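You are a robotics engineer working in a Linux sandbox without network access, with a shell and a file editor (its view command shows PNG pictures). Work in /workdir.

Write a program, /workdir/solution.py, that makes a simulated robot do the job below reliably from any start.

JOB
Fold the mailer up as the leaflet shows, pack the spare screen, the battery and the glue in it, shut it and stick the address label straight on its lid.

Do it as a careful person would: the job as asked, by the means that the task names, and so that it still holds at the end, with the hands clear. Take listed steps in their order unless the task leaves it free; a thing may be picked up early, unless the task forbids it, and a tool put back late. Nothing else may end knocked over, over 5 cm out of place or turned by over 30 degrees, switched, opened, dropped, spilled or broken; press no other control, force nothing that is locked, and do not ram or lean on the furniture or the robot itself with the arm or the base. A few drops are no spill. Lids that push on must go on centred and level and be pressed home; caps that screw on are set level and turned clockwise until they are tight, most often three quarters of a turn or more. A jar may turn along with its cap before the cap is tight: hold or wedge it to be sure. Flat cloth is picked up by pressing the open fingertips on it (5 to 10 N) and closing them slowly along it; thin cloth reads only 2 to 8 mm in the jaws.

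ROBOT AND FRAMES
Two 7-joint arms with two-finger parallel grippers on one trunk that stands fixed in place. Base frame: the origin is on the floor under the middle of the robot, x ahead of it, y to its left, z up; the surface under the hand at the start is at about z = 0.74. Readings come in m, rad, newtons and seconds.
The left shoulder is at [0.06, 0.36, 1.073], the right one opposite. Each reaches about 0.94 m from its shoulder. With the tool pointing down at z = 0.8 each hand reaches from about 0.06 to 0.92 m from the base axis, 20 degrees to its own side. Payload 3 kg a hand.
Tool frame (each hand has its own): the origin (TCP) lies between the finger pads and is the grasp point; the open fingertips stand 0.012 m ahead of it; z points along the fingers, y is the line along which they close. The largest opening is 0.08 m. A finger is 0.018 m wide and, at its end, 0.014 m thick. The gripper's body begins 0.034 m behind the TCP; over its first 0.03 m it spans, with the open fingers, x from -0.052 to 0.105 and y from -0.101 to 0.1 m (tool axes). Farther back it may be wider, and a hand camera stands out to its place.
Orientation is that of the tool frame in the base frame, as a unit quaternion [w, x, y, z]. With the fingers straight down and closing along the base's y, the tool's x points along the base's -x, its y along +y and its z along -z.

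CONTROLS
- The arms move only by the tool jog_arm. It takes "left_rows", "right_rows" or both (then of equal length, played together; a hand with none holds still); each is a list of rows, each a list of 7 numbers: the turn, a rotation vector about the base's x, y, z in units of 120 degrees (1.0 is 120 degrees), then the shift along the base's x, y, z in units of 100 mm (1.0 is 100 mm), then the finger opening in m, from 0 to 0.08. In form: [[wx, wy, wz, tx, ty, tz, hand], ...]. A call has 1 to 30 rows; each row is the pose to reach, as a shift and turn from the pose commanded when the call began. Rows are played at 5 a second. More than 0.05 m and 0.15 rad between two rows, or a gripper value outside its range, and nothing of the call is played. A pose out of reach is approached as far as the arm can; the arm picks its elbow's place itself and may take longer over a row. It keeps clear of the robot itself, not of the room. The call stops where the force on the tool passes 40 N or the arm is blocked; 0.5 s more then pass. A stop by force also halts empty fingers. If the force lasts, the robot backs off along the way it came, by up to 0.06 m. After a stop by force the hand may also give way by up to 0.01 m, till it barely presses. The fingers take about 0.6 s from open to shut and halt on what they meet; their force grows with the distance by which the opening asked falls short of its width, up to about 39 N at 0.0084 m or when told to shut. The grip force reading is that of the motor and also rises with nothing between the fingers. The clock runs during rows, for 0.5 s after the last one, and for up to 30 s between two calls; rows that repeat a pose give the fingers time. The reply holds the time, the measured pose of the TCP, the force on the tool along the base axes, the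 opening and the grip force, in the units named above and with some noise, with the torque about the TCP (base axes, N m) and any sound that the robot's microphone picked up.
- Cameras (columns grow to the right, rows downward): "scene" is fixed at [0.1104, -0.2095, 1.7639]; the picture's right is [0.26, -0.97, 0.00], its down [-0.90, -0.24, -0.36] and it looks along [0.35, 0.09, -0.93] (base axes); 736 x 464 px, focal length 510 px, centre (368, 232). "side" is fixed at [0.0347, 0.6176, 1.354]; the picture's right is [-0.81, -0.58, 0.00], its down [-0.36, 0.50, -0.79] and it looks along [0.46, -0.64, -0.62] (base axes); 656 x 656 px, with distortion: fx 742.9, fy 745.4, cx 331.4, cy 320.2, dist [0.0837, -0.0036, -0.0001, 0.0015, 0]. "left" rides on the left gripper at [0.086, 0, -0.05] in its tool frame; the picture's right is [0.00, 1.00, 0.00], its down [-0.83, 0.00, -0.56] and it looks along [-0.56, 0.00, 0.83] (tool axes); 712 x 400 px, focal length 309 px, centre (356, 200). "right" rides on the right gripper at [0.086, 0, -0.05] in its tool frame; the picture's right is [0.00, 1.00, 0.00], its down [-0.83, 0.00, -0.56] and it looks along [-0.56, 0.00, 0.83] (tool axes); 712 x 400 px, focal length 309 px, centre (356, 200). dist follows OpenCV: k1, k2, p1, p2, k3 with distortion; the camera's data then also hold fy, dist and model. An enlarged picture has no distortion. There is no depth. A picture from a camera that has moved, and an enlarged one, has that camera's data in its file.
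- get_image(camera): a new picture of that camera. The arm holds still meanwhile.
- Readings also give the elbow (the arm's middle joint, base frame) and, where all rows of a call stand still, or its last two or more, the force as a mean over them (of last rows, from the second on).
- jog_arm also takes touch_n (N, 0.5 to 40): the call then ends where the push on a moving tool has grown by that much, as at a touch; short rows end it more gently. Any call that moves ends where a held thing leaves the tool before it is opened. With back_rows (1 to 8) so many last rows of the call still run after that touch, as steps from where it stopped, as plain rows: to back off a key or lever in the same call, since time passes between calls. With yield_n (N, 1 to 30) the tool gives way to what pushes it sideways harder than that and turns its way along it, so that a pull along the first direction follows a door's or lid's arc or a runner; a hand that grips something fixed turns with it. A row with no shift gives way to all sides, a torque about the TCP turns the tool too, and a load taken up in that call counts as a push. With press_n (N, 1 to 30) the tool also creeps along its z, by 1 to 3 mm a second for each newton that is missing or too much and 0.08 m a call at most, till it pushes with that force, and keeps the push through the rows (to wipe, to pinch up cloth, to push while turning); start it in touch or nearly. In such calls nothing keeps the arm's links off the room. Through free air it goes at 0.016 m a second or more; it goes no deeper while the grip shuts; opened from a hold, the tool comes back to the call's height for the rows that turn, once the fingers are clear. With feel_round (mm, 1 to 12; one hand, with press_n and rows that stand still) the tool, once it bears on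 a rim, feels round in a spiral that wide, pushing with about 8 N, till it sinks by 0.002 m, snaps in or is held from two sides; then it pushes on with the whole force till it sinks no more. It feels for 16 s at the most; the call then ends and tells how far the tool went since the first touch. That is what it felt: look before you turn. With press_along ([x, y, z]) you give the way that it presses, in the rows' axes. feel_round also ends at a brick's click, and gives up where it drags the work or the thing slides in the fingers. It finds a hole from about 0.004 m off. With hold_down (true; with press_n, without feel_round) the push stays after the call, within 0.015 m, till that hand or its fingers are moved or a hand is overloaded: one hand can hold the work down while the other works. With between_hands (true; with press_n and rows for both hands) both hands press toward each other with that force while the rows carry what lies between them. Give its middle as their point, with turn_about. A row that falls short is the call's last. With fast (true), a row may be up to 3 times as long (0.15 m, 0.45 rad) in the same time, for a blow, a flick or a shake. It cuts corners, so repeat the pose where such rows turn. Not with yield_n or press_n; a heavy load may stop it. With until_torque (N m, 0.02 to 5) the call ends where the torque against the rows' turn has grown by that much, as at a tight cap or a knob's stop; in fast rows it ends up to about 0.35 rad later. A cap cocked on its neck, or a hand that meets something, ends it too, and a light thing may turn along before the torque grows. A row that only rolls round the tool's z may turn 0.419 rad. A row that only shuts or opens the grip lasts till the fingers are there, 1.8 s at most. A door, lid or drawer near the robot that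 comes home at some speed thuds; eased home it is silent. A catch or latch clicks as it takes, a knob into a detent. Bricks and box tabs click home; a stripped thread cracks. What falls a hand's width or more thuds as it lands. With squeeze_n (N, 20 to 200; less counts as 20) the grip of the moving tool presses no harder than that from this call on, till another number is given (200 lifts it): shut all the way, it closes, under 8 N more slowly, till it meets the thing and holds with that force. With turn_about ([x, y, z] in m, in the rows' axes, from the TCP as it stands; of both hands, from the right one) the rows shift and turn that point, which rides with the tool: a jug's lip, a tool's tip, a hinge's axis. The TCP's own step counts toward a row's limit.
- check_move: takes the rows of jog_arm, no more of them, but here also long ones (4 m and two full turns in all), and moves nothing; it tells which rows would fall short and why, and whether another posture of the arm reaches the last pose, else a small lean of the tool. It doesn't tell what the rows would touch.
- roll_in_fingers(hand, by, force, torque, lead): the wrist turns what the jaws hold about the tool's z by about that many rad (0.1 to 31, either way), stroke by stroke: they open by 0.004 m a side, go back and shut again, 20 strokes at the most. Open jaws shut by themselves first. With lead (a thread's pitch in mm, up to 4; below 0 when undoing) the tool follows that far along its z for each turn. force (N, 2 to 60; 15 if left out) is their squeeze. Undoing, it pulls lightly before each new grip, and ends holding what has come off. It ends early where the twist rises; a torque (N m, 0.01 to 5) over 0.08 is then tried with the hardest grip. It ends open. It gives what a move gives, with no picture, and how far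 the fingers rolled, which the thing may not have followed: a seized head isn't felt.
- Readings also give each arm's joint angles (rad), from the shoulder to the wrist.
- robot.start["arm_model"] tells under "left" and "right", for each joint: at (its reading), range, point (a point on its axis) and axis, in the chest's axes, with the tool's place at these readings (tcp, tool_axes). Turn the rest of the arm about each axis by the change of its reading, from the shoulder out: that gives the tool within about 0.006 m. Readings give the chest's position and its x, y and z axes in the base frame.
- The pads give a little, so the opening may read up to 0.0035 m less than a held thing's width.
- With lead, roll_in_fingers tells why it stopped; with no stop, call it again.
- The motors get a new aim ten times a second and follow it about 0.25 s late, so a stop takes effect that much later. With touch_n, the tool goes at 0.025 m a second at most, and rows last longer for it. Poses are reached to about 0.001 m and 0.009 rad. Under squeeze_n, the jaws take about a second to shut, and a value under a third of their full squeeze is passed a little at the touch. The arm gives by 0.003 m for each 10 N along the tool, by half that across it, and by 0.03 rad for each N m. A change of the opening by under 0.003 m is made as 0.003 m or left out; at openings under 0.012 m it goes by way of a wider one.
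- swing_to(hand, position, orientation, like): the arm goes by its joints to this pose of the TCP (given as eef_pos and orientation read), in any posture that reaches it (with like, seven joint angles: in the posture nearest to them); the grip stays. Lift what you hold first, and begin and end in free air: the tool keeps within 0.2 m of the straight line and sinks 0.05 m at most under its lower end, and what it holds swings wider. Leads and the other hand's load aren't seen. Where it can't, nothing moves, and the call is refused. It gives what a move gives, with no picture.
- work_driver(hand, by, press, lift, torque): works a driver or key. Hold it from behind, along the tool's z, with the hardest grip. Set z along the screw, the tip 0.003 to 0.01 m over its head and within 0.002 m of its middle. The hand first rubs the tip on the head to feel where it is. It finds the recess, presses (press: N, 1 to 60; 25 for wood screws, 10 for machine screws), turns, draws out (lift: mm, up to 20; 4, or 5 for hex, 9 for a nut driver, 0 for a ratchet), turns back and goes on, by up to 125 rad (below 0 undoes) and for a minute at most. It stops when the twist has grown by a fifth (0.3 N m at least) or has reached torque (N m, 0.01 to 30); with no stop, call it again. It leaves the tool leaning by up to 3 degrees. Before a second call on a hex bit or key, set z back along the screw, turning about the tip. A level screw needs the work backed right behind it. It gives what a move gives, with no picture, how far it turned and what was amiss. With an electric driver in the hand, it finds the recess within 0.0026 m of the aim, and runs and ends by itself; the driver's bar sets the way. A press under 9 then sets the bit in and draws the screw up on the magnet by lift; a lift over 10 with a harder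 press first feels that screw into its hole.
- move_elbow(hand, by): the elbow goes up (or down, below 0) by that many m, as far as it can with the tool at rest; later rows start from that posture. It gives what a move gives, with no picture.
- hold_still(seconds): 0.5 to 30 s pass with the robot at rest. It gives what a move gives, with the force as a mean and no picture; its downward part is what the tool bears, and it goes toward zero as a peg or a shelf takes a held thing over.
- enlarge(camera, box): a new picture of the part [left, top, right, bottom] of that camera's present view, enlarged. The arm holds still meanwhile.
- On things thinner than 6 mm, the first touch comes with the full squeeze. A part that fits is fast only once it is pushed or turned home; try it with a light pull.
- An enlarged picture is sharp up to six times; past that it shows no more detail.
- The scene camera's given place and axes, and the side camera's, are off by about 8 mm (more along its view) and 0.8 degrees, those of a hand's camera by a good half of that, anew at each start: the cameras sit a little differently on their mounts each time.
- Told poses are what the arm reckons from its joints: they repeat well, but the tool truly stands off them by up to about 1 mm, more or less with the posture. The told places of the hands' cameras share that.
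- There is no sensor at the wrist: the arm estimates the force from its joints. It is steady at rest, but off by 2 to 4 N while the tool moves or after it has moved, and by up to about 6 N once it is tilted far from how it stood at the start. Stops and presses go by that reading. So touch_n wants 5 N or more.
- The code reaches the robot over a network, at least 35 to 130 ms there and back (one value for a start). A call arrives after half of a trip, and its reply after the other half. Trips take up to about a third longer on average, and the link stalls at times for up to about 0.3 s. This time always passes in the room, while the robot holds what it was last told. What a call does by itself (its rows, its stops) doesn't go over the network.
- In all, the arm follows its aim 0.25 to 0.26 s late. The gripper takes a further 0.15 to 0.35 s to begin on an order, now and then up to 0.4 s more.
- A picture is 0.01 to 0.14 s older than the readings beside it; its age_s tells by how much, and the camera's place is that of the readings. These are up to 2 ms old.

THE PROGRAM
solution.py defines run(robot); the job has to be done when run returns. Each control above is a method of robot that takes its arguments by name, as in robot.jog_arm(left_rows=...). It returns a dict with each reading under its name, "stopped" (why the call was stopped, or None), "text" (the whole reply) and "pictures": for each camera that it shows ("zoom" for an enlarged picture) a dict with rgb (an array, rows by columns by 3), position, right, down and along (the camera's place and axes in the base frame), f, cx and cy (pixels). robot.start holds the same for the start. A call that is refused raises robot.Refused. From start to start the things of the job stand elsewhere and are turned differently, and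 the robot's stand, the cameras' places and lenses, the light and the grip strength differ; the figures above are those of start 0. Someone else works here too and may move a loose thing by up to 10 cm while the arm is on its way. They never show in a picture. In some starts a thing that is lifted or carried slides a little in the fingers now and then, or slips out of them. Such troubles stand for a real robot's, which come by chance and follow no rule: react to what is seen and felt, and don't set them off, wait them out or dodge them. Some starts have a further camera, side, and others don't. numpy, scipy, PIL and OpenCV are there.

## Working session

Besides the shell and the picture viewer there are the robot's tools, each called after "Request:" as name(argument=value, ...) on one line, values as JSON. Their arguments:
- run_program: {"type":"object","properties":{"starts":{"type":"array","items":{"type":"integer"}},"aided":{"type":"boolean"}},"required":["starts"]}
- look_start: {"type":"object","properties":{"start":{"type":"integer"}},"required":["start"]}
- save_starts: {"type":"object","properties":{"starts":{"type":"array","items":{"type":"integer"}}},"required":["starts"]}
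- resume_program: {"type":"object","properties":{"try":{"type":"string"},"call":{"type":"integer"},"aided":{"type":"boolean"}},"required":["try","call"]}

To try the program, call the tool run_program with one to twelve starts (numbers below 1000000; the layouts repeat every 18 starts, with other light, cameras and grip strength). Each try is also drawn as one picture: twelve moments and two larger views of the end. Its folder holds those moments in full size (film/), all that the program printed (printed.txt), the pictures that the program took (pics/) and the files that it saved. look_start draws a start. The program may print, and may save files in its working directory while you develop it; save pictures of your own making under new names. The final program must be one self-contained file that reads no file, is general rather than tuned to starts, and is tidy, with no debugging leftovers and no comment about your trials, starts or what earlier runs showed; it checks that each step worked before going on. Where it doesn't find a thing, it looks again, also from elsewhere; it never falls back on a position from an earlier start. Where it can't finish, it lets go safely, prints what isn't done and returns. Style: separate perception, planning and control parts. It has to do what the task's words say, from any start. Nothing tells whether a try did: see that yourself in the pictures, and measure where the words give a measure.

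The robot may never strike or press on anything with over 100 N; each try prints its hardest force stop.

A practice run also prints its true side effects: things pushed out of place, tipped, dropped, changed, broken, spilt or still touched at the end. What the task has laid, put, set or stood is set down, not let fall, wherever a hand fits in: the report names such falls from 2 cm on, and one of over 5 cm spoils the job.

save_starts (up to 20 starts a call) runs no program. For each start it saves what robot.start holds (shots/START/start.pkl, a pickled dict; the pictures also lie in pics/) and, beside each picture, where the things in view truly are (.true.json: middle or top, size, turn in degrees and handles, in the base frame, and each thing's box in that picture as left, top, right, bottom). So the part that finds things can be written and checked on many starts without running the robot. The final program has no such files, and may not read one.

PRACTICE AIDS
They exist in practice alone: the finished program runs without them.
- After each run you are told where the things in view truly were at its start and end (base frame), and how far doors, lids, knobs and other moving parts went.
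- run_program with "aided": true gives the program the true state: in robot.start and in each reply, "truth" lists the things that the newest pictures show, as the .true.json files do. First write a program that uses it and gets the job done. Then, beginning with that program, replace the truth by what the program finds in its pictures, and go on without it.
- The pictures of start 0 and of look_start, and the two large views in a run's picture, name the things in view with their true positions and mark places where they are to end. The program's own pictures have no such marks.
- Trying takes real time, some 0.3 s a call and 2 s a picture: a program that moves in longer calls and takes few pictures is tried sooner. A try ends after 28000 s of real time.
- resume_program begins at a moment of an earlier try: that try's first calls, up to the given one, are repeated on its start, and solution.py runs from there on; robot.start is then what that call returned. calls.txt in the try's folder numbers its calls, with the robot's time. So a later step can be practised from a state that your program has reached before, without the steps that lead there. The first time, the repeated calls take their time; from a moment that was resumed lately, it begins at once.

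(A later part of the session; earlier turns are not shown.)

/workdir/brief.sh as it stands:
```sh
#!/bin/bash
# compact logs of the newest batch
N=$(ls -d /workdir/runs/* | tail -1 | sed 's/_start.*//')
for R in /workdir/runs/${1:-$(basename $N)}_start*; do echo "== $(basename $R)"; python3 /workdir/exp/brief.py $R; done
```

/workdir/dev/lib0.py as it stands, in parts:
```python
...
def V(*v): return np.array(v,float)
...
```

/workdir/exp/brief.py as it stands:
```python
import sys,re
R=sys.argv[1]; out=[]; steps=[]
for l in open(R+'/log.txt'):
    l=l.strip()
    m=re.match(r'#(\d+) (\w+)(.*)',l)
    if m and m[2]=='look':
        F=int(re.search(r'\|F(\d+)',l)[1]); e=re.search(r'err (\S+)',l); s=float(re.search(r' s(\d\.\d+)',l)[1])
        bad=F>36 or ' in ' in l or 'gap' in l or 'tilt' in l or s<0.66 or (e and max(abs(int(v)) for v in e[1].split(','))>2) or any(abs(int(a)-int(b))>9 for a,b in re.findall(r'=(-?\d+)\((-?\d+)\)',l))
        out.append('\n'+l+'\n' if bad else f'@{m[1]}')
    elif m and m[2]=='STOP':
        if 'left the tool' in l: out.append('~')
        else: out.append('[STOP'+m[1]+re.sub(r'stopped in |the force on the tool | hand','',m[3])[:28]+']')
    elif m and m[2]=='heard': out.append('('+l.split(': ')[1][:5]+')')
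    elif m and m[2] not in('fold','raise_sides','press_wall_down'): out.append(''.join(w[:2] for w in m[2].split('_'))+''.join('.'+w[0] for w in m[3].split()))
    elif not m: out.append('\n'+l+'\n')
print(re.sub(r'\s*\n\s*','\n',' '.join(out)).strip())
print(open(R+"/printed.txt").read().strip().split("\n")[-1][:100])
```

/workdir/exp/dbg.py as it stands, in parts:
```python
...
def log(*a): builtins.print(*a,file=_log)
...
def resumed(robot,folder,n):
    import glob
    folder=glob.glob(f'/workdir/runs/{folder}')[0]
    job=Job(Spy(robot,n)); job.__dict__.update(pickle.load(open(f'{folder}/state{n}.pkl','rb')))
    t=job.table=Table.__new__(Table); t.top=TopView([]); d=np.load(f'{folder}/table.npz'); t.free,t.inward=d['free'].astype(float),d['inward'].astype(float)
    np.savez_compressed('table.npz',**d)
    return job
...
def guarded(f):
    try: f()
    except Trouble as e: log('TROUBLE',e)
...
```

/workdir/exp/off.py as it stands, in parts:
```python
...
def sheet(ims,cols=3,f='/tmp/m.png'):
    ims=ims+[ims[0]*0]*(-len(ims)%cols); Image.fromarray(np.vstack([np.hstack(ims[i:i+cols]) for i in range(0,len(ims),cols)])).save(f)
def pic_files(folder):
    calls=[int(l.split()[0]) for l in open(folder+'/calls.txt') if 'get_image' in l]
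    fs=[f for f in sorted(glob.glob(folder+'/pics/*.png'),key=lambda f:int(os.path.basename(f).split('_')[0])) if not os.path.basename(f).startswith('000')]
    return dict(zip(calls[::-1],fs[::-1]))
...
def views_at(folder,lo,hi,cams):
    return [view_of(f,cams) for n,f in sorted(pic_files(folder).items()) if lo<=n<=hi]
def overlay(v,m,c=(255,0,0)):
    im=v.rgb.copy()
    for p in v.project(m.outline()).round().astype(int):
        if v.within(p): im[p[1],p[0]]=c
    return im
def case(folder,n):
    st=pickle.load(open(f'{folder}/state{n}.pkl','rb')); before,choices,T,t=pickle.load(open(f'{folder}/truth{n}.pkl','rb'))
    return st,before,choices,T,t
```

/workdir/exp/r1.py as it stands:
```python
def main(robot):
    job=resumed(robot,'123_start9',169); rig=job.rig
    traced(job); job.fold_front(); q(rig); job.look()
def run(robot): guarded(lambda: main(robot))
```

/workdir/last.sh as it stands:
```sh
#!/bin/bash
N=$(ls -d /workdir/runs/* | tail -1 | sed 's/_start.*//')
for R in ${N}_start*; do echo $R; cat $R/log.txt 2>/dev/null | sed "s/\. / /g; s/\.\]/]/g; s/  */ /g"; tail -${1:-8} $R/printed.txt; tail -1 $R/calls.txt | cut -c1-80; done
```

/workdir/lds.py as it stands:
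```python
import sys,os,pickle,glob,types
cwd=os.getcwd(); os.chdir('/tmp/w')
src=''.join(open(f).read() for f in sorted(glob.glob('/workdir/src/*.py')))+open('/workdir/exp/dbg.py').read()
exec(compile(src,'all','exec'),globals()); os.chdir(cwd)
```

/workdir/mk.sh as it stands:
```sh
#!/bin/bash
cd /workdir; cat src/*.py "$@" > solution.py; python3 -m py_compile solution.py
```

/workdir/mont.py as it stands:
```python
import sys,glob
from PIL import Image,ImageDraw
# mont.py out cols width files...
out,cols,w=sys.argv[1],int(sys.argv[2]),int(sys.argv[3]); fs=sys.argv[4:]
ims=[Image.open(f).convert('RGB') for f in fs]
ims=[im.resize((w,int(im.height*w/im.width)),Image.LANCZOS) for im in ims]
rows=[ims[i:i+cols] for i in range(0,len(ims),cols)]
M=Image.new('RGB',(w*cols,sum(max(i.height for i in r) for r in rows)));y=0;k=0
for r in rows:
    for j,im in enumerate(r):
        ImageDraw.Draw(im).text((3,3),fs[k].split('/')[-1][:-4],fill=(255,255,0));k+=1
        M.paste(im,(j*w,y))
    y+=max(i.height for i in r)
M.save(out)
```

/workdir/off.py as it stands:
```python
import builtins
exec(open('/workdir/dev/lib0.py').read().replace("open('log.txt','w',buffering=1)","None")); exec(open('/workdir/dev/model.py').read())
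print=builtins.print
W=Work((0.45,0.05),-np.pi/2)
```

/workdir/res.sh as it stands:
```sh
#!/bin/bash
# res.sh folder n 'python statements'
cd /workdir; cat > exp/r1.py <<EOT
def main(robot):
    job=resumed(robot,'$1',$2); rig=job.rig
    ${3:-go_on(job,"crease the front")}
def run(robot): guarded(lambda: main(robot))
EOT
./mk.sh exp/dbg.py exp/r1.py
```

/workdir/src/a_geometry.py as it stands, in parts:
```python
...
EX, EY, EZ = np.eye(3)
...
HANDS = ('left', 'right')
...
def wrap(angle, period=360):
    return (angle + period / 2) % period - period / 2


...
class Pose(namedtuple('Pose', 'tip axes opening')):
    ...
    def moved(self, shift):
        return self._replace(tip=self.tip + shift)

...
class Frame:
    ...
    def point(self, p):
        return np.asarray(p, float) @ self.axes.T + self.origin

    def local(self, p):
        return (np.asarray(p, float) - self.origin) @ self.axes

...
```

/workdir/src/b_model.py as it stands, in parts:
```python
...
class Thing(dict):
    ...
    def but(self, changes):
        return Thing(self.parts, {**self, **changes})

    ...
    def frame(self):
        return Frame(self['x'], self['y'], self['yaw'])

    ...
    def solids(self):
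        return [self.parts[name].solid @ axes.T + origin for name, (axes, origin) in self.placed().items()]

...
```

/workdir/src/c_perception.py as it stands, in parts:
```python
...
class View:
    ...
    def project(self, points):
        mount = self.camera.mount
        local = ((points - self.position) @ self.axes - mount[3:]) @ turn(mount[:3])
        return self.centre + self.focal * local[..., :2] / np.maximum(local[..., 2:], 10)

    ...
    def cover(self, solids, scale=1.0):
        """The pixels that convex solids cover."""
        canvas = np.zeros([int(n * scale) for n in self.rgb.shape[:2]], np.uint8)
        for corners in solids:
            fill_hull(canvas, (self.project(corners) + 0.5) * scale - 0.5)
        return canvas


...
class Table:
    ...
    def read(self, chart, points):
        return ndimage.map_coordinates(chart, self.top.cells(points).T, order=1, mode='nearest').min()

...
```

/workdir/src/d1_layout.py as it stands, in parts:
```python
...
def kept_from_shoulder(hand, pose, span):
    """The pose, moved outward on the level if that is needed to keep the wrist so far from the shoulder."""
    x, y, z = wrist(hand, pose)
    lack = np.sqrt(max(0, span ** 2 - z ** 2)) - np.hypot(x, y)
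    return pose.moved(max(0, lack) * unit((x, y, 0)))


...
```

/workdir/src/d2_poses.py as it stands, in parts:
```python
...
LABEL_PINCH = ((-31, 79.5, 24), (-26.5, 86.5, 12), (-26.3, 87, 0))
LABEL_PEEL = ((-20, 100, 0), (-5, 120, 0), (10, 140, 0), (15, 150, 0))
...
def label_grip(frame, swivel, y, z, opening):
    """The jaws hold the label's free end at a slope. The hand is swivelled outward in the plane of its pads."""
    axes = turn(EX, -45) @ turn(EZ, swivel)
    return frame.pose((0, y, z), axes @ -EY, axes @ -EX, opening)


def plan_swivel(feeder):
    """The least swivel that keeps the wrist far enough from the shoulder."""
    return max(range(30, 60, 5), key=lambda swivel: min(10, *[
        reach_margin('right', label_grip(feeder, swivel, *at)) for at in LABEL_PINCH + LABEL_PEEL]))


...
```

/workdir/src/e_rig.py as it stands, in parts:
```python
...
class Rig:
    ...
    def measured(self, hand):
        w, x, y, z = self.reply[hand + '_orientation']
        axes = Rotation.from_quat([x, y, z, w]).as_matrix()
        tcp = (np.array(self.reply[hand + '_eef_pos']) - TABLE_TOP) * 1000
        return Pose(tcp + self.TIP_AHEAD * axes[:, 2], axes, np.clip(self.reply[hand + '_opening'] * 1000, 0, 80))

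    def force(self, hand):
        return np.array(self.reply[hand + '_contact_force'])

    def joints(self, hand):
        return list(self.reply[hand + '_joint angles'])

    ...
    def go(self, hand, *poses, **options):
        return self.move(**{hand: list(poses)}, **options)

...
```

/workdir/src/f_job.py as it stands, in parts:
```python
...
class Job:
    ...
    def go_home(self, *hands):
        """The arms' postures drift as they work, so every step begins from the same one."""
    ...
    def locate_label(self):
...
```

```bash
cd /workdir; ./brief.sh
```

```text
== 148_start2
survey [1. 2. 0.] [ 0.  0. -0.] [2. 1. 0.] [4. 5. 0.] [2. 2. 0.] places (640, -30, 25) (500, 60, 23)
seas.s.s
located #11 spare screen moved 3 err [ 0.  4. -0.]
located #13 spare screen moved 2 err [-0.  6. -0.]
sedo.s.s
located #24 spare screen moved 2 err [-4. -0. -0.]
seas.b
located #30 battery moved 3 err [-5.  0.  1.]
sedo.b
located #41 battery moved 1 err [-6.  0.  1.]
@51 cabyco @76 cabyco @102 cabyco @121 cabyco @138 crfr [STOP142 row 9 (left): passed its li] @156 crfr @172 crtu @188 foba @208 fofr @227 cabytu @243 fobaea.l @263 fofrea.l @279 fobaea.r @299 fofrea.r
#315 look 502,64,-90 s0.94 err 0,2,-0 F=77(77) T=6(11) Rfe=97(92) Rbe=98(88) |F21
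stfr
#329 look 504,64,-90 s0.94 err 1,1,0 F=94(91) T=6(11) Rfe=97(92) Rbe=98(88) |F22
stba
#345 look 504,64,-90 s0.93 err 1,1,0 B=89(89) LID=9(7) Rfe=97(92) Rbe=98(88) |F18
crli
#365 look 504,66,-90 s0.93 err 0,2,0 Low=-2(0) Liw=30(29) Row=-1(0) Riw=30(29) Rfe=97(92) Rbe=98(88) |F17
losi prliho.r [STOP370 row 1 (right): passed its l] wi (thud) wi
Not done: lock the side walls, fold the tuck flap, fold the left wing, fold the right wing, pack the
== 148_start5
survey [1. 1. 0.] [-2. -1.  1.] [-1.  1.  0.] [ 0.  2. -0.] [ 2. -1.  0.] places (540, -30, 52) (470, 20, 53)
seas.b sedo.b
located #24 battery moved 1 err [-4. -0.  1.]
seas.s.s
located #28 spare screen moved 3 err [-5. -1.  1.]
located #30 spare screen moved 1 err [-6. -2.  1.]
sedo.s.s @51 cabyco @68 cabyco @107 crfr [STOP112 row 2 (left): passed its li] @125 crtu @141 foba @161 fofr @180 cabytu @195 fobaea.l @215 fofrea.l @231 fobaea.r @251 fofrea.r @267 stfr @281 stba @297 crli @317 losi prliho.r (click)
rim 87/92
prliho.l ~ (click)
rim 90/89
@351 fotu @371 fowi.l ~
#391 look 481,27,-88 s0.93 err 2,2,0 Lwing=100(96) Rbe=97(89) |F16 in 0.00,0.00,0.00
fowi.r
#408 look 483,27,-87 s0.93 err 3,1,1 Rbe=97(89) Rwing=96(93) |F20 in 0.00,0.00,0.00
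pa.s.s
located #414 spare screen moved 1 err [1. 4. 0.]
#434 look 484,27,-88 s0.78 err 3,1,0 Rbe=97(89) |F3 in 0.67,0.00,0.02
pa.b
located #438 battery moved 0 err [-4.  0.  1.]
located #440 battery moved 0 err [-5.  0.  1.]
#460 look 483,27,-88 s0.79 err 2,1,0 Rbe=97(89) |F4 in 0.16,0.58,0.04
pa.g
#486 look 483,28,-88 s0.77 err 2,2,0 Rbe=97(89) |F4 in 0.12,0.13,0.63
shli @506 stla pela wi @534 stla pela wi @562 stla pela wi @590 stla pela
laid [-2. -1.] -0.5
@630
laid [-1. -2.] -0.5
The mailer is folded, packed, shut and labelled.
== 148_start8
survey [-0. -1.  0.] [-0.  1.  1.] [1. 0. 0.] [ 2. -0. -1.] [-1. -0. -1.] places (450, -30, 26) (400, 20, 23)
seas.b sedo.b seas.s.s sedo.s.s seas.g
located #55 glue moved 61 err [ 2.  1. -0.]
sedo.g @82 cabyco @110 cabyco @126 crfr [STOP131 row 3 (left): passed its li] @144 crtu @160 foba @180 fofr @199 cabytu @214 fobaea.l @234 fofrea.l @250 fobaea.r @270 fofrea.r @286 stfr @300 stba @316 crli @336 losi prliho.r ~ (click)
rim 86/93
prliho.l [STOP369 row 4 (left): passed its li] [STOP373 row 4 (left): passed its li] [STOP377 row 4 (left): passed its li] (click)
rim 90/90
#398 look 413,21,-90 s0.91 err 0,-0,-0 F=91 B=89 LID=3(2) Low=90(90) Ltop=90(90) Liw=90(90) Lbe=95(89) Row=90(90) Rtop=90(85) Riw=90(94) Rfe=95(89) |F37
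fotu @418 fowi.l
#435 look 416,22,-91 s0.94 err 1,0,-1 Lbe=95(89) Lwing=98(95) Rfe=95(89) |F19 in 0.00,0.00,0.00
fowi.r
#453 look 417,21,-91 s0.94 err 2,-0,0 Lbe=95(89) Rfe=95(89) Rwing=98(95) |F21 in 0.00,0.00,0.00
pa.s.s
located #459 spare screen moved 7 err [-8. -0. -0.]
#479 look 417,21,-91 s0.77 err 1,0,0 Lbe=95(89) Rfe=95(89) |F4 in 0.62,0.00,0.04
pa.b
#505 look 416,21,-91 s0.78 err 2,0,0 Lbe=95(89) Rfe=95(89) |F4 in 0.15,0.58,0.04
pa.g
#531 look 416,21,-91 s0.77 err 2,0,0 Lbe=95(89) Rfe=95(89) |F5 in 0.12,0.13,0.67
shli
#551 look 414,23,-91 s0.93 err 1,0,0 LID=88(76) T=88(101) Lbe=95(89) Rfe=95(90) |F20
stla pela wi @579 stla pela
laid [-3.  5.] 1.8
laid [-1. -1.] -0.1
[STOP613 row 6 (left): passed its li] wi
#625 look 377,-8,-82 s0.72 err 1,0,0 Lbe=95(89) Rfe=95(89) |F20 gap(25, 'hand/hand#600') lim(-0.01, 'rq5#603')
laid [-5. 16.] -5.8
The mailer is folded, packed, shut and labelled.
== 148_start9
survey [1. 1. 1.] [-0.  2.  0.] [-1.  2.  0.] [ 0.  4. -0.] [ 3.  1. -0.] places (540, 130, 22) (440, 20, 22)
seas.g sedo.g seas.b sedo.b seas.s.s sedo.s.s @68 cabyco @102 cabyco @133 crfr @149 crtu @165 foba
#185 look 536,142,4 s0.95 err 1,1,1 B=93(91) LID=-1(3) Lbe=-23(-22) Rbe=-24(-22) |F20 gap(14, 'blade/l7#177')
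fofr @204 cabytu @220 fobaea.l @240 fofrea.l @256 fobaea.r @276 fofrea.r @292 stfr @306 stba @322 crli @342 losi prliho.r (click)
rim 88/92
prliho.l (click)
rim 90/89
@379 fotu @399 fowi.l ~
#419 look 449,25,-88 s0.93 err 1,1,1 Lwing=100(96) Rfe=95(89) Rbe=96(89) |F17 in 0.00,0.00,0.00
fowi.r
#436 look 450,25,-88 s0.92 err 2,1,-0 Rfe=95(89) Rbe=96(89) Rwing=93(90) |F23 in 0.00,0.00,0.00
pa.s.s
#462 look 450,25,-88 s0.74 err 1,1,1 Rfe=95(89) Rbe=96(89) |F3 in 0.65,0.00,0.02
pa.b
#488 look 449,25,-88 s0.75 err 1,1,0 Rfe=95(89) Rbe=96(89) |F3 in 0.16,0.57,0.04
pa.g
#514 look 449,25,-88 s0.76 err 1,1,0 Rfe=95(89) Rbe=96(89) |F3 in 0.12,0.13,0.65
shli
#534 look 448,26,-88 s0.92 err 1,0,-0 LID=87(78) T=90(100) Rfe=95(89) Rbe=96(89) |F21
stla pela wi @562 stla pela
laid [-1.  9.] 0.7
laid [2. 1.] -0.5
@606
laid [-1.  3.] -0.3
The mailer is folded, packed, shut and labelled.
```

```bash
cd /workdir; ./res.sh 148_start9 514 "traced(job); job.shut_lid(); rig.wait(5); tell(job)"
```

```text
(no output)
```

Request:
resume_program(try="148_start9", call=514, aided=true)

```text
start 9: the program ran to its end; ended at 1144 s after 12 calls; force stops 0; side effects: none; picture: runs/149_start9/film.png
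truly, at the start (base frame, m): mailer middle [0.473, -0.015, 0.741], turned 127.0 degrees; spare screen middle [0.601, 0.174, 0.748], turned -12.0 degrees; mailer inside top [0.47, -0.018, 0.743], turned 127.0 degrees; battery middle [0.47, 0.315, 0.748], turned 137.0 degrees; glue middle [0.648, 0.372, 0.749], turned -92.0 degrees; address label middle [0.606, -0.382, 0.815], turned -84.0 degrees; mailer left outer wall middle [0.547, -0.112, 0.741], turned to -0.0 degrees (shut 90.0, open 0.0); mailer left wall top middle [0.569, -0.14, 0.741], turned to -0.0 degrees (shut 90.0, open 0.0); mailer left back ear middle [0.474, -0.149, 0.741], turned to 0.0 degrees (shut 90.0, open 0.0); mailer left inner wall middle [0.59, -0.168, 0.741], turned to -0.0 degrees (shut 90.0, open 0.0); mailer left front ear middle [0.601, -0.051, 0.741], turned to -0.0 degrees (shut 90.0, open 0.0); mailer back wall middle [0.408, -0.065, 0.741], turned to -0.0 degrees (shut 90.0, open 0.0); mailer front wall middle [0.538, 0.034, 0.741], turned to 0.0 degrees (shut 90.0, open 0.0); mailer left lid wing middle [0.407, -0.193, 0.741], turned to 0.0 degrees (shut 90.0, open 0.0); mailer lid middle [0.345, -0.113, 0.741], turned to -0.0 degrees (shut 90.0, open 0.0); mailer right back ear middle [0.345, 0.021, 0.741], turned to 0.0 degrees (shut 90.0, open 0.0)
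truly, at the end (base frame, m): mailer middle [0.447, 0.028, 0.741], turned -87.0 degrees; spare screen middle [0.447, 0.031, 0.751], turned -88.0 degrees; mailer inside top [0.451, 0.028, 0.743], turned -87.0 degrees; battery middle [0.449, 0.029, 0.767], turned 92.0 degrees; glue middle [0.45, 0.026, 0.784], turned -87.0 degrees; address label middle [0.606, -0.382, 0.815], turned -84.0 degrees; mailer lid middle [0.447, 0.028, 0.804], turned to 91.4 degrees (shut 90.0, open 0.0); mailer right wall top middle [0.45, -0.057, 0.807], turned to 88.7 degrees (shut 90.0, open 0.0); mailer tuck flap middle [0.4, 0.026, 0.773], turned to 88.2 degrees (shut 90.0, open 0.0); mailer front wall middle [0.397, 0.026, 0.774], turned to 89.2 degrees (shut 90.0, open 0.0); mailer left wall top middle [0.443, 0.113, 0.807], turned to 88.3 degrees (shut 90.0, open 0.0); mailer right outer wall middle [0.451, -0.061, 0.774], turned to 89.6 degrees (shut 90.0, open 0.0); mailer right lid wing middle [0.452, -0.049, 0.781], turned to 90.3 degrees (shut 90.0, open 0.0); mailer right inner wall middle [0.45, -0.053, 0.775], turned to 90.7 degrees (shut 90.0, open 0.0); mailer left lid wing middle [0.445, 0.103, 0.781], turned to 95.4 degrees (shut 90.0, open 0.0); mailer right front ear middle [0.423, -0.058, 0.773], turned to 89.4 degrees (shut 90.0, open 0.0)
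truly, parts that move: mailer left outer wall turns from 90 (shut) to 0 (open) degrees: -0 at the start, -0.2 to 90.4 on the way, 89.6 at the end; mailer left wall top turns from 90 (shut) to 0 (open) degrees: -0 at the start, -0.7 to 92 on the way, 88.3 at the end; mailer left back ear turns from 90 (shut) to 0 (open) degrees: 0 at the start, -42.6 to 150 on the way, 89.4 at the end; mailer left inner wall turns from 90 (shut) to 0 (open) degrees: -0 at the start, -0 to 122.9 on the way, 88.9 at the end; mailer left front ear turns from 90 (shut) to 0 (open) degrees: -0 at the start, -57 to 151 on the way, 89.4 at the end; mailer back wall turns from 90 (shut) to 0 (open) degrees: -0 at the start, -0 to 151.7 on the way, 91.2 at the end; mailer front wall turns from 90 (shut) to 0 (open) degrees: 0 at the start, 0 to 150.1 on the way, 89.2 at the end; mailer left lid wing turns from 90 (shut) to 0 (open) degrees: 0 at the start, 0 to 162 on the way, 95.4 at the end
```

```bash
cd /workdir; ./last.sh 3 | cut -c1-250; cat runs/148_start9/printed.txt; grep -n "stick\|peel\|look\|withdraw" runs/148_start9/log.txt | tail -9 | cut -c1-100
```

```text
/workdir/runs/149_start9
#515 shut_lid
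#516 r[97 0 75] box[ 1 -1 1]y-0t0 Rwing=90 T=61 Rtop=89 LID=-63 Row=90 Riw=90 Rbe=89 Rfe=89 B=89 F=90 
#517 r[86 -0 64] re[2 1 4]F[ 4 -3 10]o59.5g0 box[ 0 -1 1]y-0t0 Rwing=90 T=61 Rtop=89 LID=-63 Row=90 Riw=90 Rbe=90 Rfe=90 B=89 F=90 
#518 l[ 5 197 149] re[2 1 4]F[ 5 -3 10]o59.5g0 box[ 0 -1 1]y-0t0 Rwing=90 T=61 Rtop=89 LID=-63 Row=90 Riw=90 Rbe=90 Rfe=90 B=89 F=90 
#520 l[ 5 -12 84] le[-0 -1 3]F[-3 -2 10]o50.3g3 re[2 1 4]F[ 4 -1 8]o59.7g0 box[-1 -1 1]y-0t0 Lwing=96 Rwing=90 T=114 Rtop=89 LID=61 Row=90 Riw=90 Rbe=90 Rfe=90 F=90 
#521 l[ 5 -20 67] le[0 0 6]F[-6 -3 16]o53.1g12 re[2 1 4]F[ 5 -1 8]o59.5g0 box[-1 -1 1]y-0t0 Lwing=96 Rwing=90 T=99 Rtop=89 LID=81 Row=90 Riw=90 Rbe=90 Rfe=90 F=90 
#522 l[ 5 -14 72] le[-0 -2 3]F[-2 -4 10]o50.4g17 re[2 1 4]F[ 5 -1 7]o59.7g0 box[-1 -0 1]y-0t0 Lwing=96 Rwing=90 T=100 Rtop=89 LID=84 Row=90 Riw=90 Rbe=90 Rfe=90 F=90 
#523 l[ 5 -26 64] le[0 2 7]F[-6 4 16]o49.2g20 re[2 1 4]F[ 5 -1 7]o59.7g0 box[-1 -0 1]y-0t0 Lwing=96 Rwing=90 T=95 Rtop=89 LID=84 Row=90 Riw=90 Rbe=90 Rfe=90 F=90 
#525 l[ 5 -26 120] r[137 0 120] box[-3 -2 1]y1t0 Lwing=95 Ltop=88 Rwing=90 T=88 Rtop=89 LID=91 Row=90 Riw=91 Rfe=89 F=89 
#526 box[-3 -2 1]y1t0 Lwing=95 Ltop=88 Rwing=90 T=88 Rtop=89 LID=91 Row=90 Riw=91 Rfe=89 F=89 
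526 1144.2 s hold_still
Drawing back, as the label is not in the hand
The mailer is folded, packed, shut and labelled.
60:#514 look 449,25,-88 s0.76 err 1,1,0 Rfe=95(89) Rbe=96(89) |F3 in 0.12,0.13,0.65
62:#534 look 448,26,-88 s0.92 err 1,0,-0 LID=87(78) T=90(100) Rfe=95(89) Rbe=96(89) |F21
63:#534 stick_label
64:#534 peel_label
65:#550 withdraw
66:#562 look 442,26,-88 s0.92 err 0,1,1 Rfe=95(89) Rbe=96(89) |F5 lim(0.0, 'rq5#549')
67:#562 stick_label
68:#562 peel_label
71:#606 look 441,23,-89 s0.71 err 1,1,0 LID=86(92) Rfe=95(89) Rbe=96(89) |F16 lim(-0.01, 'rq5#586')
```

```bash
cd /workdir; cat exp/off.py; cat exp/bench.py; ls runs/148_start9 | head -30; ls runs/148_start9/pics | tail -12
```

```text
exec(open('/workdir/lds.py').read())
import json
from PIL import Image
def pic(path):
    d=json.load(open(path[:-3]+'json')); d['rgb']=np.array(Image.open(path).convert('RGB')); return d
def load_table(f):
    t=Table.__new__(Table); t.top=TopView([]); d=np.load(f); t.free,t.inward=d['free'].astype(float),d['inward'].astype(float); return t
def from_pics(folder,k):
    cams={h:Camera() for h in HANDS}; views=[]
    for f in sorted(glob.glob(folder+'/pics/*.png'))[:12]:
        n,h=os.path.basename(f)[:-4].split('_')
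        if h in HANDS and 0<int(n)<=7:
            p=pic(f); A=np.c_[p['right'],p['down'],p['along']]@np.linalg.inv(np.c_[(0,1,0),(-.83,0,-.56),(-.56,0,.83)])
            tip=(np.array(p['position'])-TABLE_TOP)*1000-A@vec(86,0,-62); views.append(View(p,cams[h],Pose(tip,A,80)))
    m=find_blank(views); m,_=refine(m,views,dict(x=20,y=20,yaw=5)); items={n:find_item(n,views) for n in ITEM_SIZES}; label=find_label(views)
    t=Table(views,[m,*items.values()],Thing(FEEDER,label))
    os.makedirs(f'/workdir/lay/{k}',exist_ok=True); np.savez_compressed(f'/workdir/lay/{k}/table.npz',free=t.free.astype('f2'),inward=t.inward.astype('f2'))
    pickle.dump(dict(mailer=m,items=items,label=label),open(f'/workdir/lay/{k}/state.pkl','wb'))
def layout(k):
    s=pickle.load(open(f'/workdir/lay/{k}/state.pkl','rb')); s['table']=load_table(f'/workdir/lay/{k}/table.npz'); return types.SimpleNamespace(**s)
def layouts(): return sorted(int(k) for k in os.listdir('/workdir/lay'))
def draw(t,things,tag=''):
    im=np.full(t.free.shape+(3,),(90,120,170),np.uint8); im[t.inward<0]=40; im[t.free<0]=(230,230,230)
    for th,c in things:
        if isinstance(th,np.ndarray): im[th]=(im[th]*0.6+np.array(c)*0.4); continue
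        for p in t.top.cells(th.outline()).round().astype(int):
            if 0<=p[0]<im.shape[0] and 0<=p[1]<im.shape[1]: im[p[0],p[1]]=c
    im=np.ascontiguousarray(im[20:290,60:540][::-1,::-1]); cv2.putText(im,str(tag),(5,20),0,0.7,(255,255,0),2); return im
def sheet(ims,cols=3,f='/tmp/m.png'):
    ims=ims+[ims[0]*0]*(-len(ims)%cols); Image.fromarray(np.vstack([np.hstack(ims[i:i+cols]) for i in range(0,len(ims),cols)])).save(f)
def pic_files(folder):
    calls=[int(l.split()[0]) for l in open(folder+'/calls.txt') if 'get_image' in l]
    fs=[f for f in sorted(glob.glob(folder+'/pics/*.png'),key=lambda f:int(os.path.basename(f).split('_')[0])) if not os.path.basename(f).startswith('000')]
    return dict(zip(calls[::-1],fs[::-1]))
def view_of(f,cams):
    h=os.path.basename(f)[:-4].split('_')[1]
    p=pic(f); A=np.c_[p['right'],p['down'],p['along']]@np.linalg.inv(np.c_[(0,1,0),(-.83,0,-.56),(-.56,0,.83)])
    tip=(np.array(p['position'])-TABLE_TOP)*1000-A@vec(86,0,-62); return View(p,cams[h],Pose(tip,A,80))
def views_at(folder,lo,hi,cams):
    return [view_of(f,cams) for n,f in sorted(pic_files(folder).items()) if lo<=n<=hi]
def overlay(v,m,c=(255,0,0)):
    im=v.rgb.copy()
    for p in v.project(m.outline()).round().astype(int):
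        if v.within(p): im[p[1],p[0]]=c
    return im
def case(folder,n):
    st=pickle.load(open(f'{folder}/state{n}.pkl','rb')); before,choices,T,t=pickle.load(open(f'{folder}/truth{n}.pkl','rb'))
    return st,before,choices,T,t
exec(open('/workdir/exp/off.py').read())
rng=np.random.default_rng(0)
def cases(pat):
    for F in sorted(glob.glob('/workdir/runs/'+pat)):
        for n in sorted(int(os.path.basename(f)[5:-4]) for f in glob.glob(F+'/truth*.pkl')):
            st,before,choices,T,t=case(F,n)
            ns=[k for k in sorted(pic_files(F)) if k<=n][-4:]
            yield F,n,st,before,choices,T,t,views_at(F,ns[0],n,st['cameras'])
def fill(m,V):
    s=m.solids(); C=[v.cover(s)>0 for v in V]
    return sum((v.masks['card']&c).sum() for v,c in zip(V,C))/sum((v.clear&c).sum() for v,c in zip(V,C)), sum((v.masks['table']&c).sum() for v,c in zip(V,C))/sum((v.clear&c).sum() for v,c in zip(V,C))
if __name__=='__main__':
  for F,n,st,before,choices,T,t,V in cases(sys.argv[1]):
    P=float(sys.argv[2]) if len(sys.argv)>2 else 0
    b=before.but(dict(x=before['x']+P*rng.uniform(-1,1),y=before['y']+P*rng.uniform(-1,1),yaw=before['yaw']+P/4*rng.uniform(-1,1)))
    m,s=track(b,V,choices),0; r=st['mailer']
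    e=vec(m['x']-r['x'],m['y']-r['y'],m['yaw']-r['yaw'])
    print(F[-9:],n,f's{s:.2f} fill%.2f,%.3f'%fill(m,V),e if abs(e).max()>1.5 else '',' '.join(f'{short(k)}={m[k]:.0f}({T[k]:.0f})' for k in T if abs(T[k]-m[k])>6))
calls.txt
film
film.png
log.txt
pics
printed.txt
solution.py
state102.pkl
state133.pkl
state149.pkl
state165.pkl
state185.pkl
state204.pkl
state220.pkl
state240.pkl
state256.pkl
state276.pkl
state292.pkl
state306.pkl
state322.pkl
state342.pkl
state379.pkl
state399.pkl
state419.pkl
state436.pkl
state462.pkl
state488.pkl
state514.pkl
state534.pkl
state562.pkl
638_left.json
638_left.png
642_left.json
642_left.png
662_left.json
662_left.png
663_right.json
663_right.png
665_left.json
665_left.png
666_right.json
666_right.png
```

```bash
cd /workdir; cat > /tmp/a.py <<'EOF'
exec(open('/workdir/exp/off.py').read())
ims=[]
for F,n in (('148_start9',534),('148_start5',506)):
    F='/workdir/runs/'+F
    st,before,choices,T,t=case(F,n); ns=[k for k in sorted(pic_files(F)) if k<=n][-4:]; V=views_at(F,ns[0],n,st['cameras'])
    m=st['mailer']; print({k:round(m[k]) for k in ('lid','tuck','back','front','left wing')},T.get('lid'))
    for lid in (70,75,78,82,86,90,92):
        g=m.but({'lid':lid,'tuck':178-lid,'back':90}); s=g.solids()
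        print(lid,round(sum((v.cover(s,0.5)*v.evidence).sum() for v in V)),end='; ')
    print()
    g=m.but({'lid':T['lid'],'tuck':178-T['lid']})
    for v in V[:4]:
        c=v.project(m.frame.point((0,0,40))).astype(int); im=overlay(v,g); im=np.pad(im,((100,100),(100,100),(0,0)))[c[1]+10:c[1]+190,c[0]+10:c[0]+190]
        ims.append(cv2.resize(im,None,fx=2,fy=2))
sheet(ims,4)
EOF
python3 /tmp/a.py
```

```text
{'lid': 87, 'tuck': 90, 'back': 91, 'front': 91, 'left wing': 99} 77.6
70 11094; 75 11336; 78 11452; 82 11436; 86 11292; 90 11214; 92 11214; 
{'lid': 87, 'tuck': 90, 'back': 91, 'front': 90, 'left wing': 98} 91.5
70 10497; 75 10700; 78 10838; 82 11023; 86 11167; 90 11174; 92 11174; 
```

View /tmp/m.png

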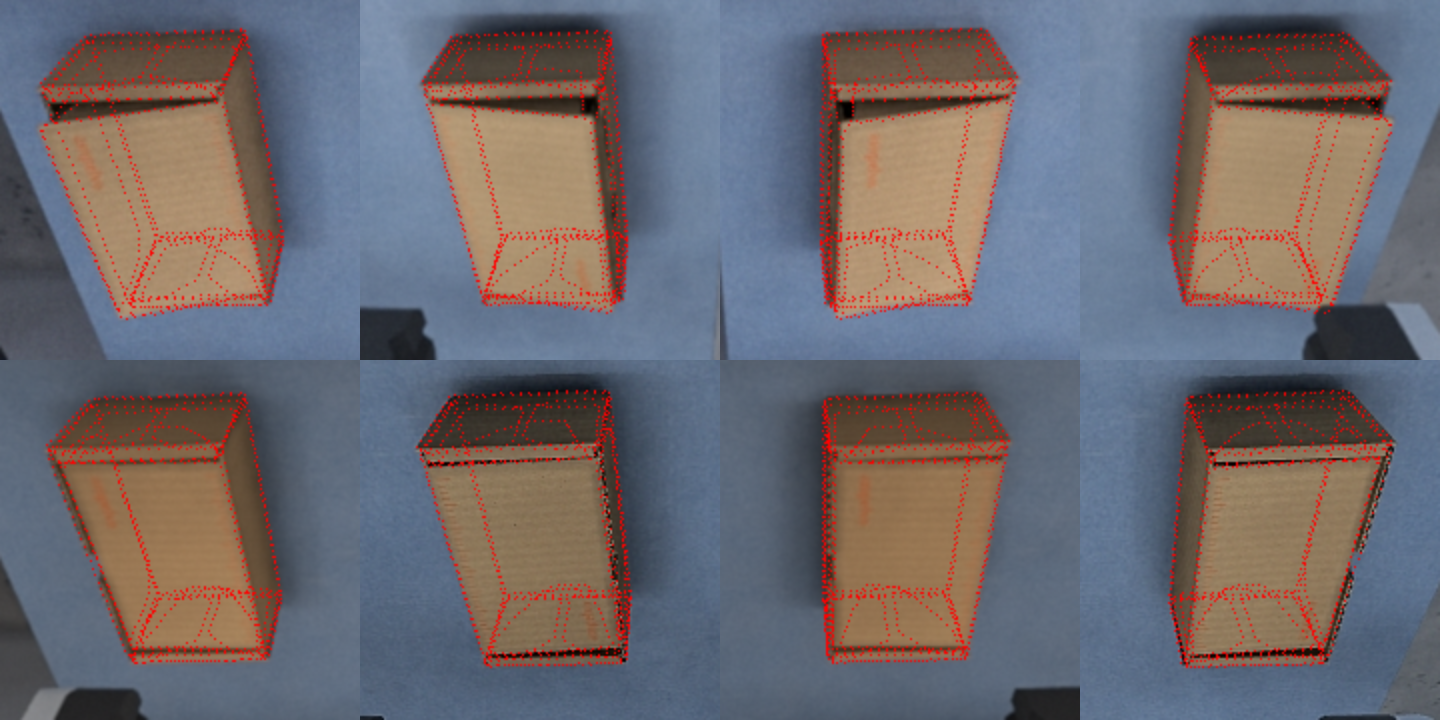

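```bash
cd /workdir; cat > exp/t2.py <<'EOF'
from PIL import Image
def lab(job,tag):
    rig=job.rig; spy=rig.robot; f=job.label.frame; t=spy.T['address label']
    log(f'#{spy.n}',tag,'tip',f.local(rig.measured('right').tip),'F',f.axes.T@rig.force('right'),f"o{rig.measured('right').opening:.1f} g{rig.reply['right_gripper_force']:.0f}",'label',f.local(np.array(t['centre'])*1000-(0,0,740)),round(wrap(t['yaw']-f.yaw)),t['tilt'],np.round(np.array(rig.joints('right'))*100))
def main(robot):
    job=resumed(robot,'148_start5',506); rig=job.rig; self=job
    self.locate_label(); self.go_home(*HANDS)
    feeder = self.label.frame
    swivel = plan_swivel(feeder); log('swivel',swivel)
    pinch = [label_grip(feeder, swivel, *at) for at in LABEL_PINCH]
    before = pinch[0].moved(-35 * pinch[0].axes[:, 2])
    rig.go('right', kept_from_shoulder('right', before.moved(80 * EZ), 335), before, pinch[0]); lab(job,'at')
    shot=lambda n: Image.fromarray(rig.robot.enlarge(camera='right',box=[206,200,506,400])['pictures']['zoom']['rgb']).save(n+'.png')
    shot('a')
    for k,pose in enumerate(pinch[1:]):
        rig.go('right', pose, pose, squeeze_n=200); lab(job,'pinch'); shot('bc'[k])
    for at in LABEL_PEEL: rig.go('right', label_grip(feeder, swivel, *at), step=5); lab(job,'peel')
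    shot('d')
def run(robot): guarded(lambda: main(robot))
EOF
./mk.sh exp/dbg.py exp/t2.py; grep -n "" runs/148_start5/log.txt | tail -22 | cut -c1-150
```

```text
64:#460 look 483,27,-88 s0.79 err 2,1,0 Rbe=97(89) |F4 in 0.16,0.58,0.04
65:#460 pack glue
66:#486 look 483,28,-88 s0.77 err 2,2,0 Rbe=97(89) |F4 in 0.12,0.13,0.63
67:#486 shut_lid
68:#506 look 482,31,-87 s0.93 err 1,1,1 LID=87(92) T=90(88) Rbe=97(89) |F19
69:#506 stick_label
70:#506 peel_label
71:#522 withdraw
72:#534 look 482,30,-87 s0.93 err 1,0,1 LID=86(92) Rbe=97(89) |F4
73:#534 stick_label
74:#534 peel_label
75:#550 withdraw
76:#562 look 482,31,-87 s0.93 err 1,1,1 LID=86(92) Rbe=97(89) |F4 lim(0.06, 'rq5#543')
77:#562 stick_label
78:#562 peel_label
79:#578 withdraw
80:#590 look 482,31,-87 s0.94 err 1,1,1 LID=86(92) Rbe=97(89) |F4
81:#590 stick_label
82:#590 peel_label
83:laid [-2. -1.] -0.5
84:#630 look 483,30,-87 s0.72 err 1,1,1 LID=86(92) Rbe=97(89) |F14 lim(0.11, 'rq5#611')
85:laid [-1. -2.] -0.5
```

Request:
resume_program(try="148_start5", call=506, aided=true)

```text
start 5: the program ran to its end; ended at 1153 s after 20 calls; force stops 1, the hardest at 40 N; side effects: order label is still touched; picture: runs/150_start5/film.png
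truly, at the start (base frame, m): mailer middle [0.67, -0.112, 0.741], turned 68.0 degrees; spare screen middle [0.399, 0.184, 0.748], turned -177.0 degrees; mailer inside top [0.666, -0.111, 0.743], turned 68.0 degrees; battery middle [0.572, 0.224, 0.748], turned 61.0 degrees; glue middle [0.724, 0.252, 0.749], turned 98.0 degrees; address label middle [0.578, -0.385, 0.815], turned -112.0 degrees; label feeder middle [0.616, -0.401, 0.777], turned -112.0 degrees; mailer left wall top middle [0.611, -0.258, 0.741], turned to -0.0 degrees (shut 90.0, open 0.0); mailer left inner wall middle [0.598, -0.29, 0.741], turned to -0.0 degrees (shut 90.0, open 0.0); mailer left outer wall middle [0.624, -0.224, 0.741], turned to -0.0 degrees (shut 90.0, open 0.0); mailer left front ear middle [0.704, -0.241, 0.741], turned to -0.0 degrees (shut 90.0, open 0.0); mailer right inner wall middle [0.742, 0.065, 0.741], turned to -0.0 degrees (shut 90.0, open 0.0); mailer right lid wing middle [0.559, 0.041, 0.741], turned to 0.0 degrees (shut 90.0, open 0.0); mailer left back ear middle [0.556, -0.181, 0.741], turned to 0.0 degrees (shut 90.0, open 0.0); mailer right back ear middle [0.636, 0.016, 0.741], turned to 0.0 degrees (shut 90.0, open 0.0); mailer right wall top middle [0.729, 0.033, 0.741], turned to -0.0 degrees (shut 90.0, open 0.0)
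truly, at the end (base frame, m): mailer middle [0.481, 0.03, 0.741], turned -88.0 degrees; spare screen middle [0.482, 0.032, 0.751], turned 93.0 degrees; mailer inside top [0.485, 0.03, 0.743], turned -88.0 degrees; battery middle [0.485, 0.028, 0.767], turned 92.0 degrees; glue middle [0.485, 0.028, 0.784], turned 93.0 degrees; address label middle [0.61, -0.397, 0.868], turned -111.0 degrees; label feeder middle [0.616, -0.4, 0.777], turned -112.0 degrees; mailer left wall top middle [0.477, 0.115, 0.807], turned to 88.4 degrees (shut 90.0, open 0.0); mailer left outer wall middle [0.477, 0.119, 0.774], turned to 89.6 degrees (shut 90.0, open 0.0); mailer left lid wing middle [0.48, 0.105, 0.781], turned to 95.3 degrees (shut 90.0, open 0.0); mailer left front ear middle [0.45, 0.114, 0.773], turned to 89.4 degrees (shut 90.0, open 0.0); mailer left inner wall middle [0.478, 0.112, 0.775], turned to 90.9 degrees (shut 90.0, open 0.0); mailer left back ear middle [0.504, 0.116, 0.772], turned to 89.4 degrees (shut 90.0, open 0.0); mailer right wall top middle [0.485, -0.055, 0.807], turned to 89.6 degrees (shut 90.0, open 0.0); mailer lid middle [0.481, 0.03, 0.804], turned to 91.5 degrees (shut 90.0, open 0.0); mailer right back ear middle [0.511, -0.054, 0.772], turned to 89.4 degrees (shut 90.0, open 0.0)
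truly, parts that move: mailer left wall top turns from 90 (shut) to 0 (open) degrees: -0 at the start, -0.5 to 91.5 on the way, 88.4 at the end; mailer left inner wall turns from 90 (shut) to 0 (open) degrees: -0 at the start, -0 to 123.3 on the way, 90.9 at the end; mailer left outer wall turns from 90 (shut) to 0 (open) degrees: -0 at the start, -0.4 to 90.5 on the way, 89.6 at the end; mailer left front ear turns from 90 (shut) to 0 (open) degrees: -0 at the start, -55.3 to 149.4 on the way, 89.4 at the end; mailer right inner wall turns from 90 (shut) to 0 (open) degrees: -0 at the start, -0 to 120.7 on the way, 89.8 at the end; mailer right lid wing turns from 90 (shut) to 0 (open) degrees: 0 at the start, -0.8 to 157.3 on the way, 92.9 at the end; mailer left back ear turns from 90 (shut) to 0 (open) degrees: 0 at the start, -34.5 to 150.1 on the way, 89.4 at the end; mailer right back ear turns from 90 (shut) to 0 (open) degrees: 0 at the start, -34.5 to 150 on the way, 89.4 at the end
```

```bash
cd /workdir; ./last.sh 3 | cut -c1-250; python3 mont.py /tmp/m.png 2 600 runs/150_start5/{a,b,c,d}.png
```

```text
/workdir/runs/150_start5
swivel 30
#516 at tip [ -0 -32 79] F [ 0 -1 1] o23.8 g0 label [ 0 -2 75] 0 0 [ 142 -137 -201 247 -272 44 -309]
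#518 pinch tip [ 0 -27 87] F [-1 -1 0] o11.9 g0 label [ 0 1 84] 0 12 [ 142 -135 -200 247 -269 43 -309]
#520 pinch tip [ 0 -27 87] F [-0 0 1] o0.3 g39 label [ 0 1 86] 0 3 [ 142 -135 -200 247 -269 43 -309]
#522 peel tip [ 0 -20 100] F [-0 -1 0] o0.3 g39 label [ 0 7 93] 0 22 [ 142 -133 -196 246 -264 42 -311]
#523 peel tip [ -0 -5 120] F [-1 -1 -1] o0.3 g39 label [ -1 17 103] 1 40 [ 144 -127 -192 244 -256 39 -312]
#524 peel tip [ 0 10 140] F [-1 -2 -1] o0.3 g39 label [ 0 28 118] 1 49 [ 146 -124 -189 241 -247 37 -315]
#525 peel tip [ -0 15 150] F [ 0 -1 -2] o0.3 g39 label [ -1 33 128] 1 49 [ 146 -121 -187 240 -244 35 -316]
526 1153.4 s enlarge
```

View /tmp/m.png

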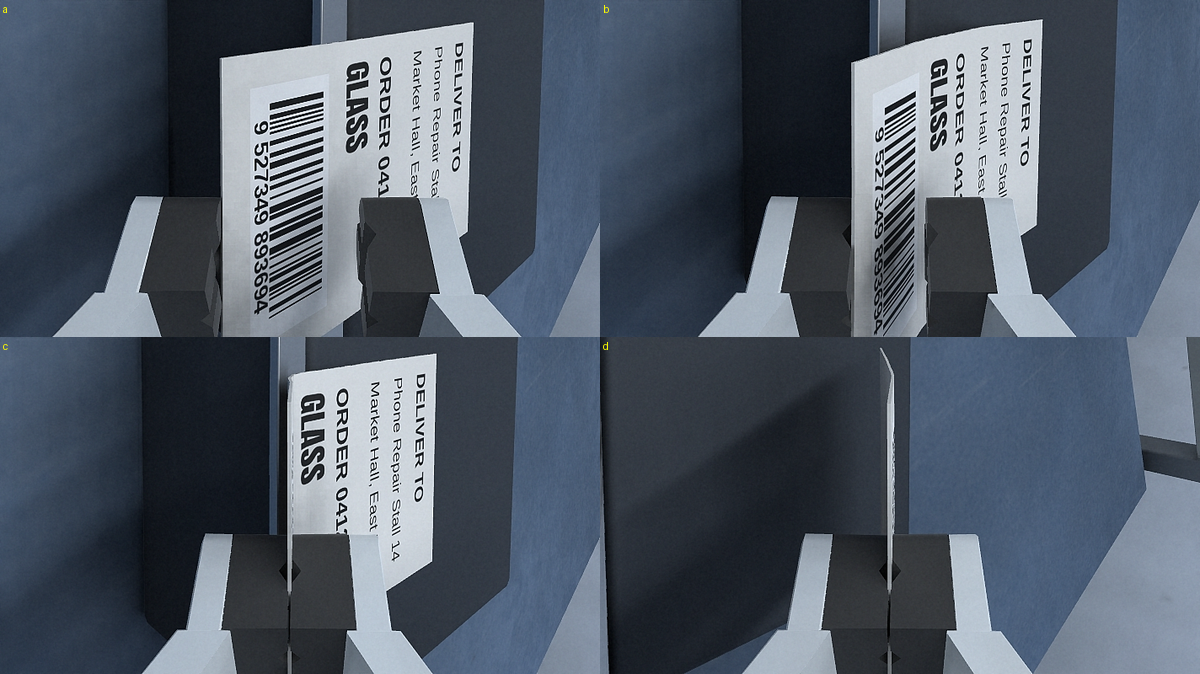

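```bash
cd /workdir; sed -n '507,524p' runs/148_start5/calls.txt | tr '\n' ';'; cat > /tmp/a.py <<'EOF'
exec(open('/workdir/exp/off.py').read())
ims=[]
for F,ns in (('148_start5',(522,550,578)),('148_start9',(550,)),('148_start8',(567,))):
    P=pic_files('/workdir/runs/'+F)
    for n in ns:
        k=max(k for k in P if k<=n); print(k); ims.append(np.array(Image.open(P[k]).convert('RGB')))
sheet(ims,2)
EOF
python3 /tmp/a.py
```

```text
507 1123.7 s jog_arm;508 1123.8 s get_image;509 1123.9 s get_image;510 1128.0 s jog_arm;511 1128.1 s get_image;512 1129.9 s jog_arm;513 1132.7 s swing_to;514 1134.3 s swing_to;515 1143.7 s jog_arm;516 1144.7 s jog_arm;517 1146.8 s jog_arm;518 1150.7 s jog_arm;519 1152.9 s jog_arm;520 1156.3 s jog_arm;521 1160.1 s jog_arm;522 1160.2 s get_image;523 1162.1 s jog_arm;524 1164.5 s jog_arm;522
550
578
550
567
```

View /tmp/m.png

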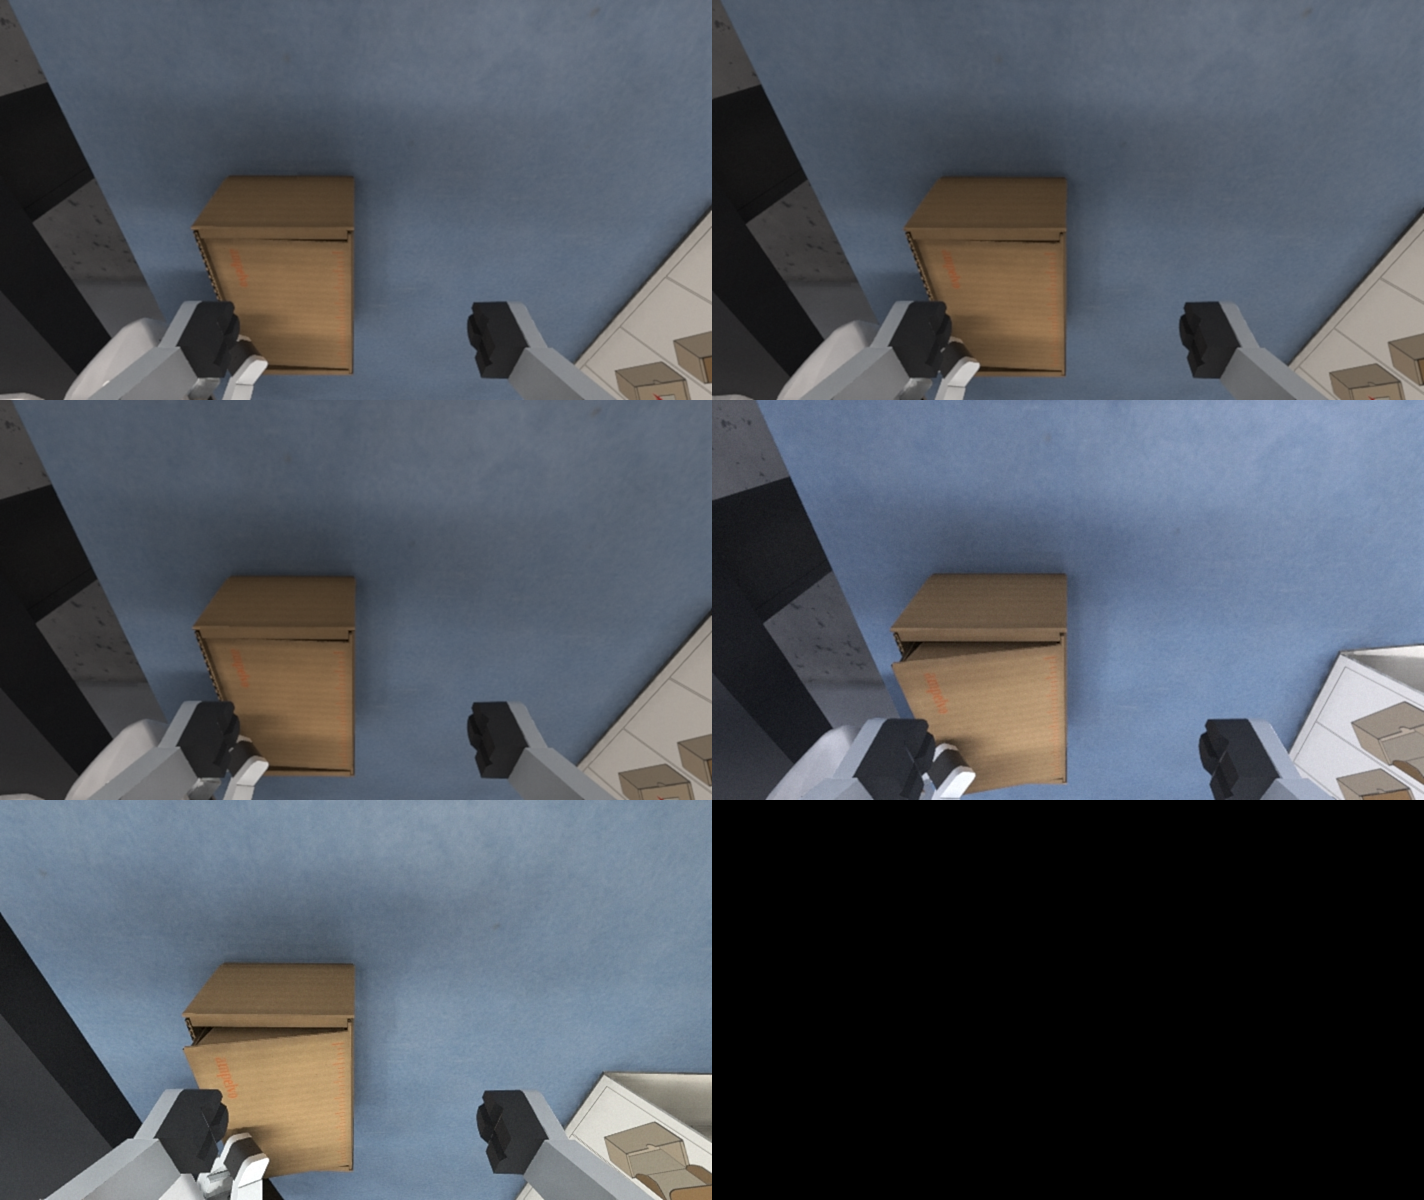

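```bash
cd /workdir; cat > exp/t2.py <<'EOF'
from PIL import Image
def run(robot):
    r=robot.start; t=[t for t in r['truth'] if t['name']=='address label'][0]; log(t, r['right_eef_pos'], r['right_orientation'], r['right_opening'], r['right_joint angles'],r['right_contact_force'])
    Image.fromarray(robot.enlarge(camera='right',box=[206,200,506,400])['pictures']['zoom']['rgb']).save('a.png')
EOF
./mk.sh exp/dbg.py exp/t2.py
```

```text
(no output)
```

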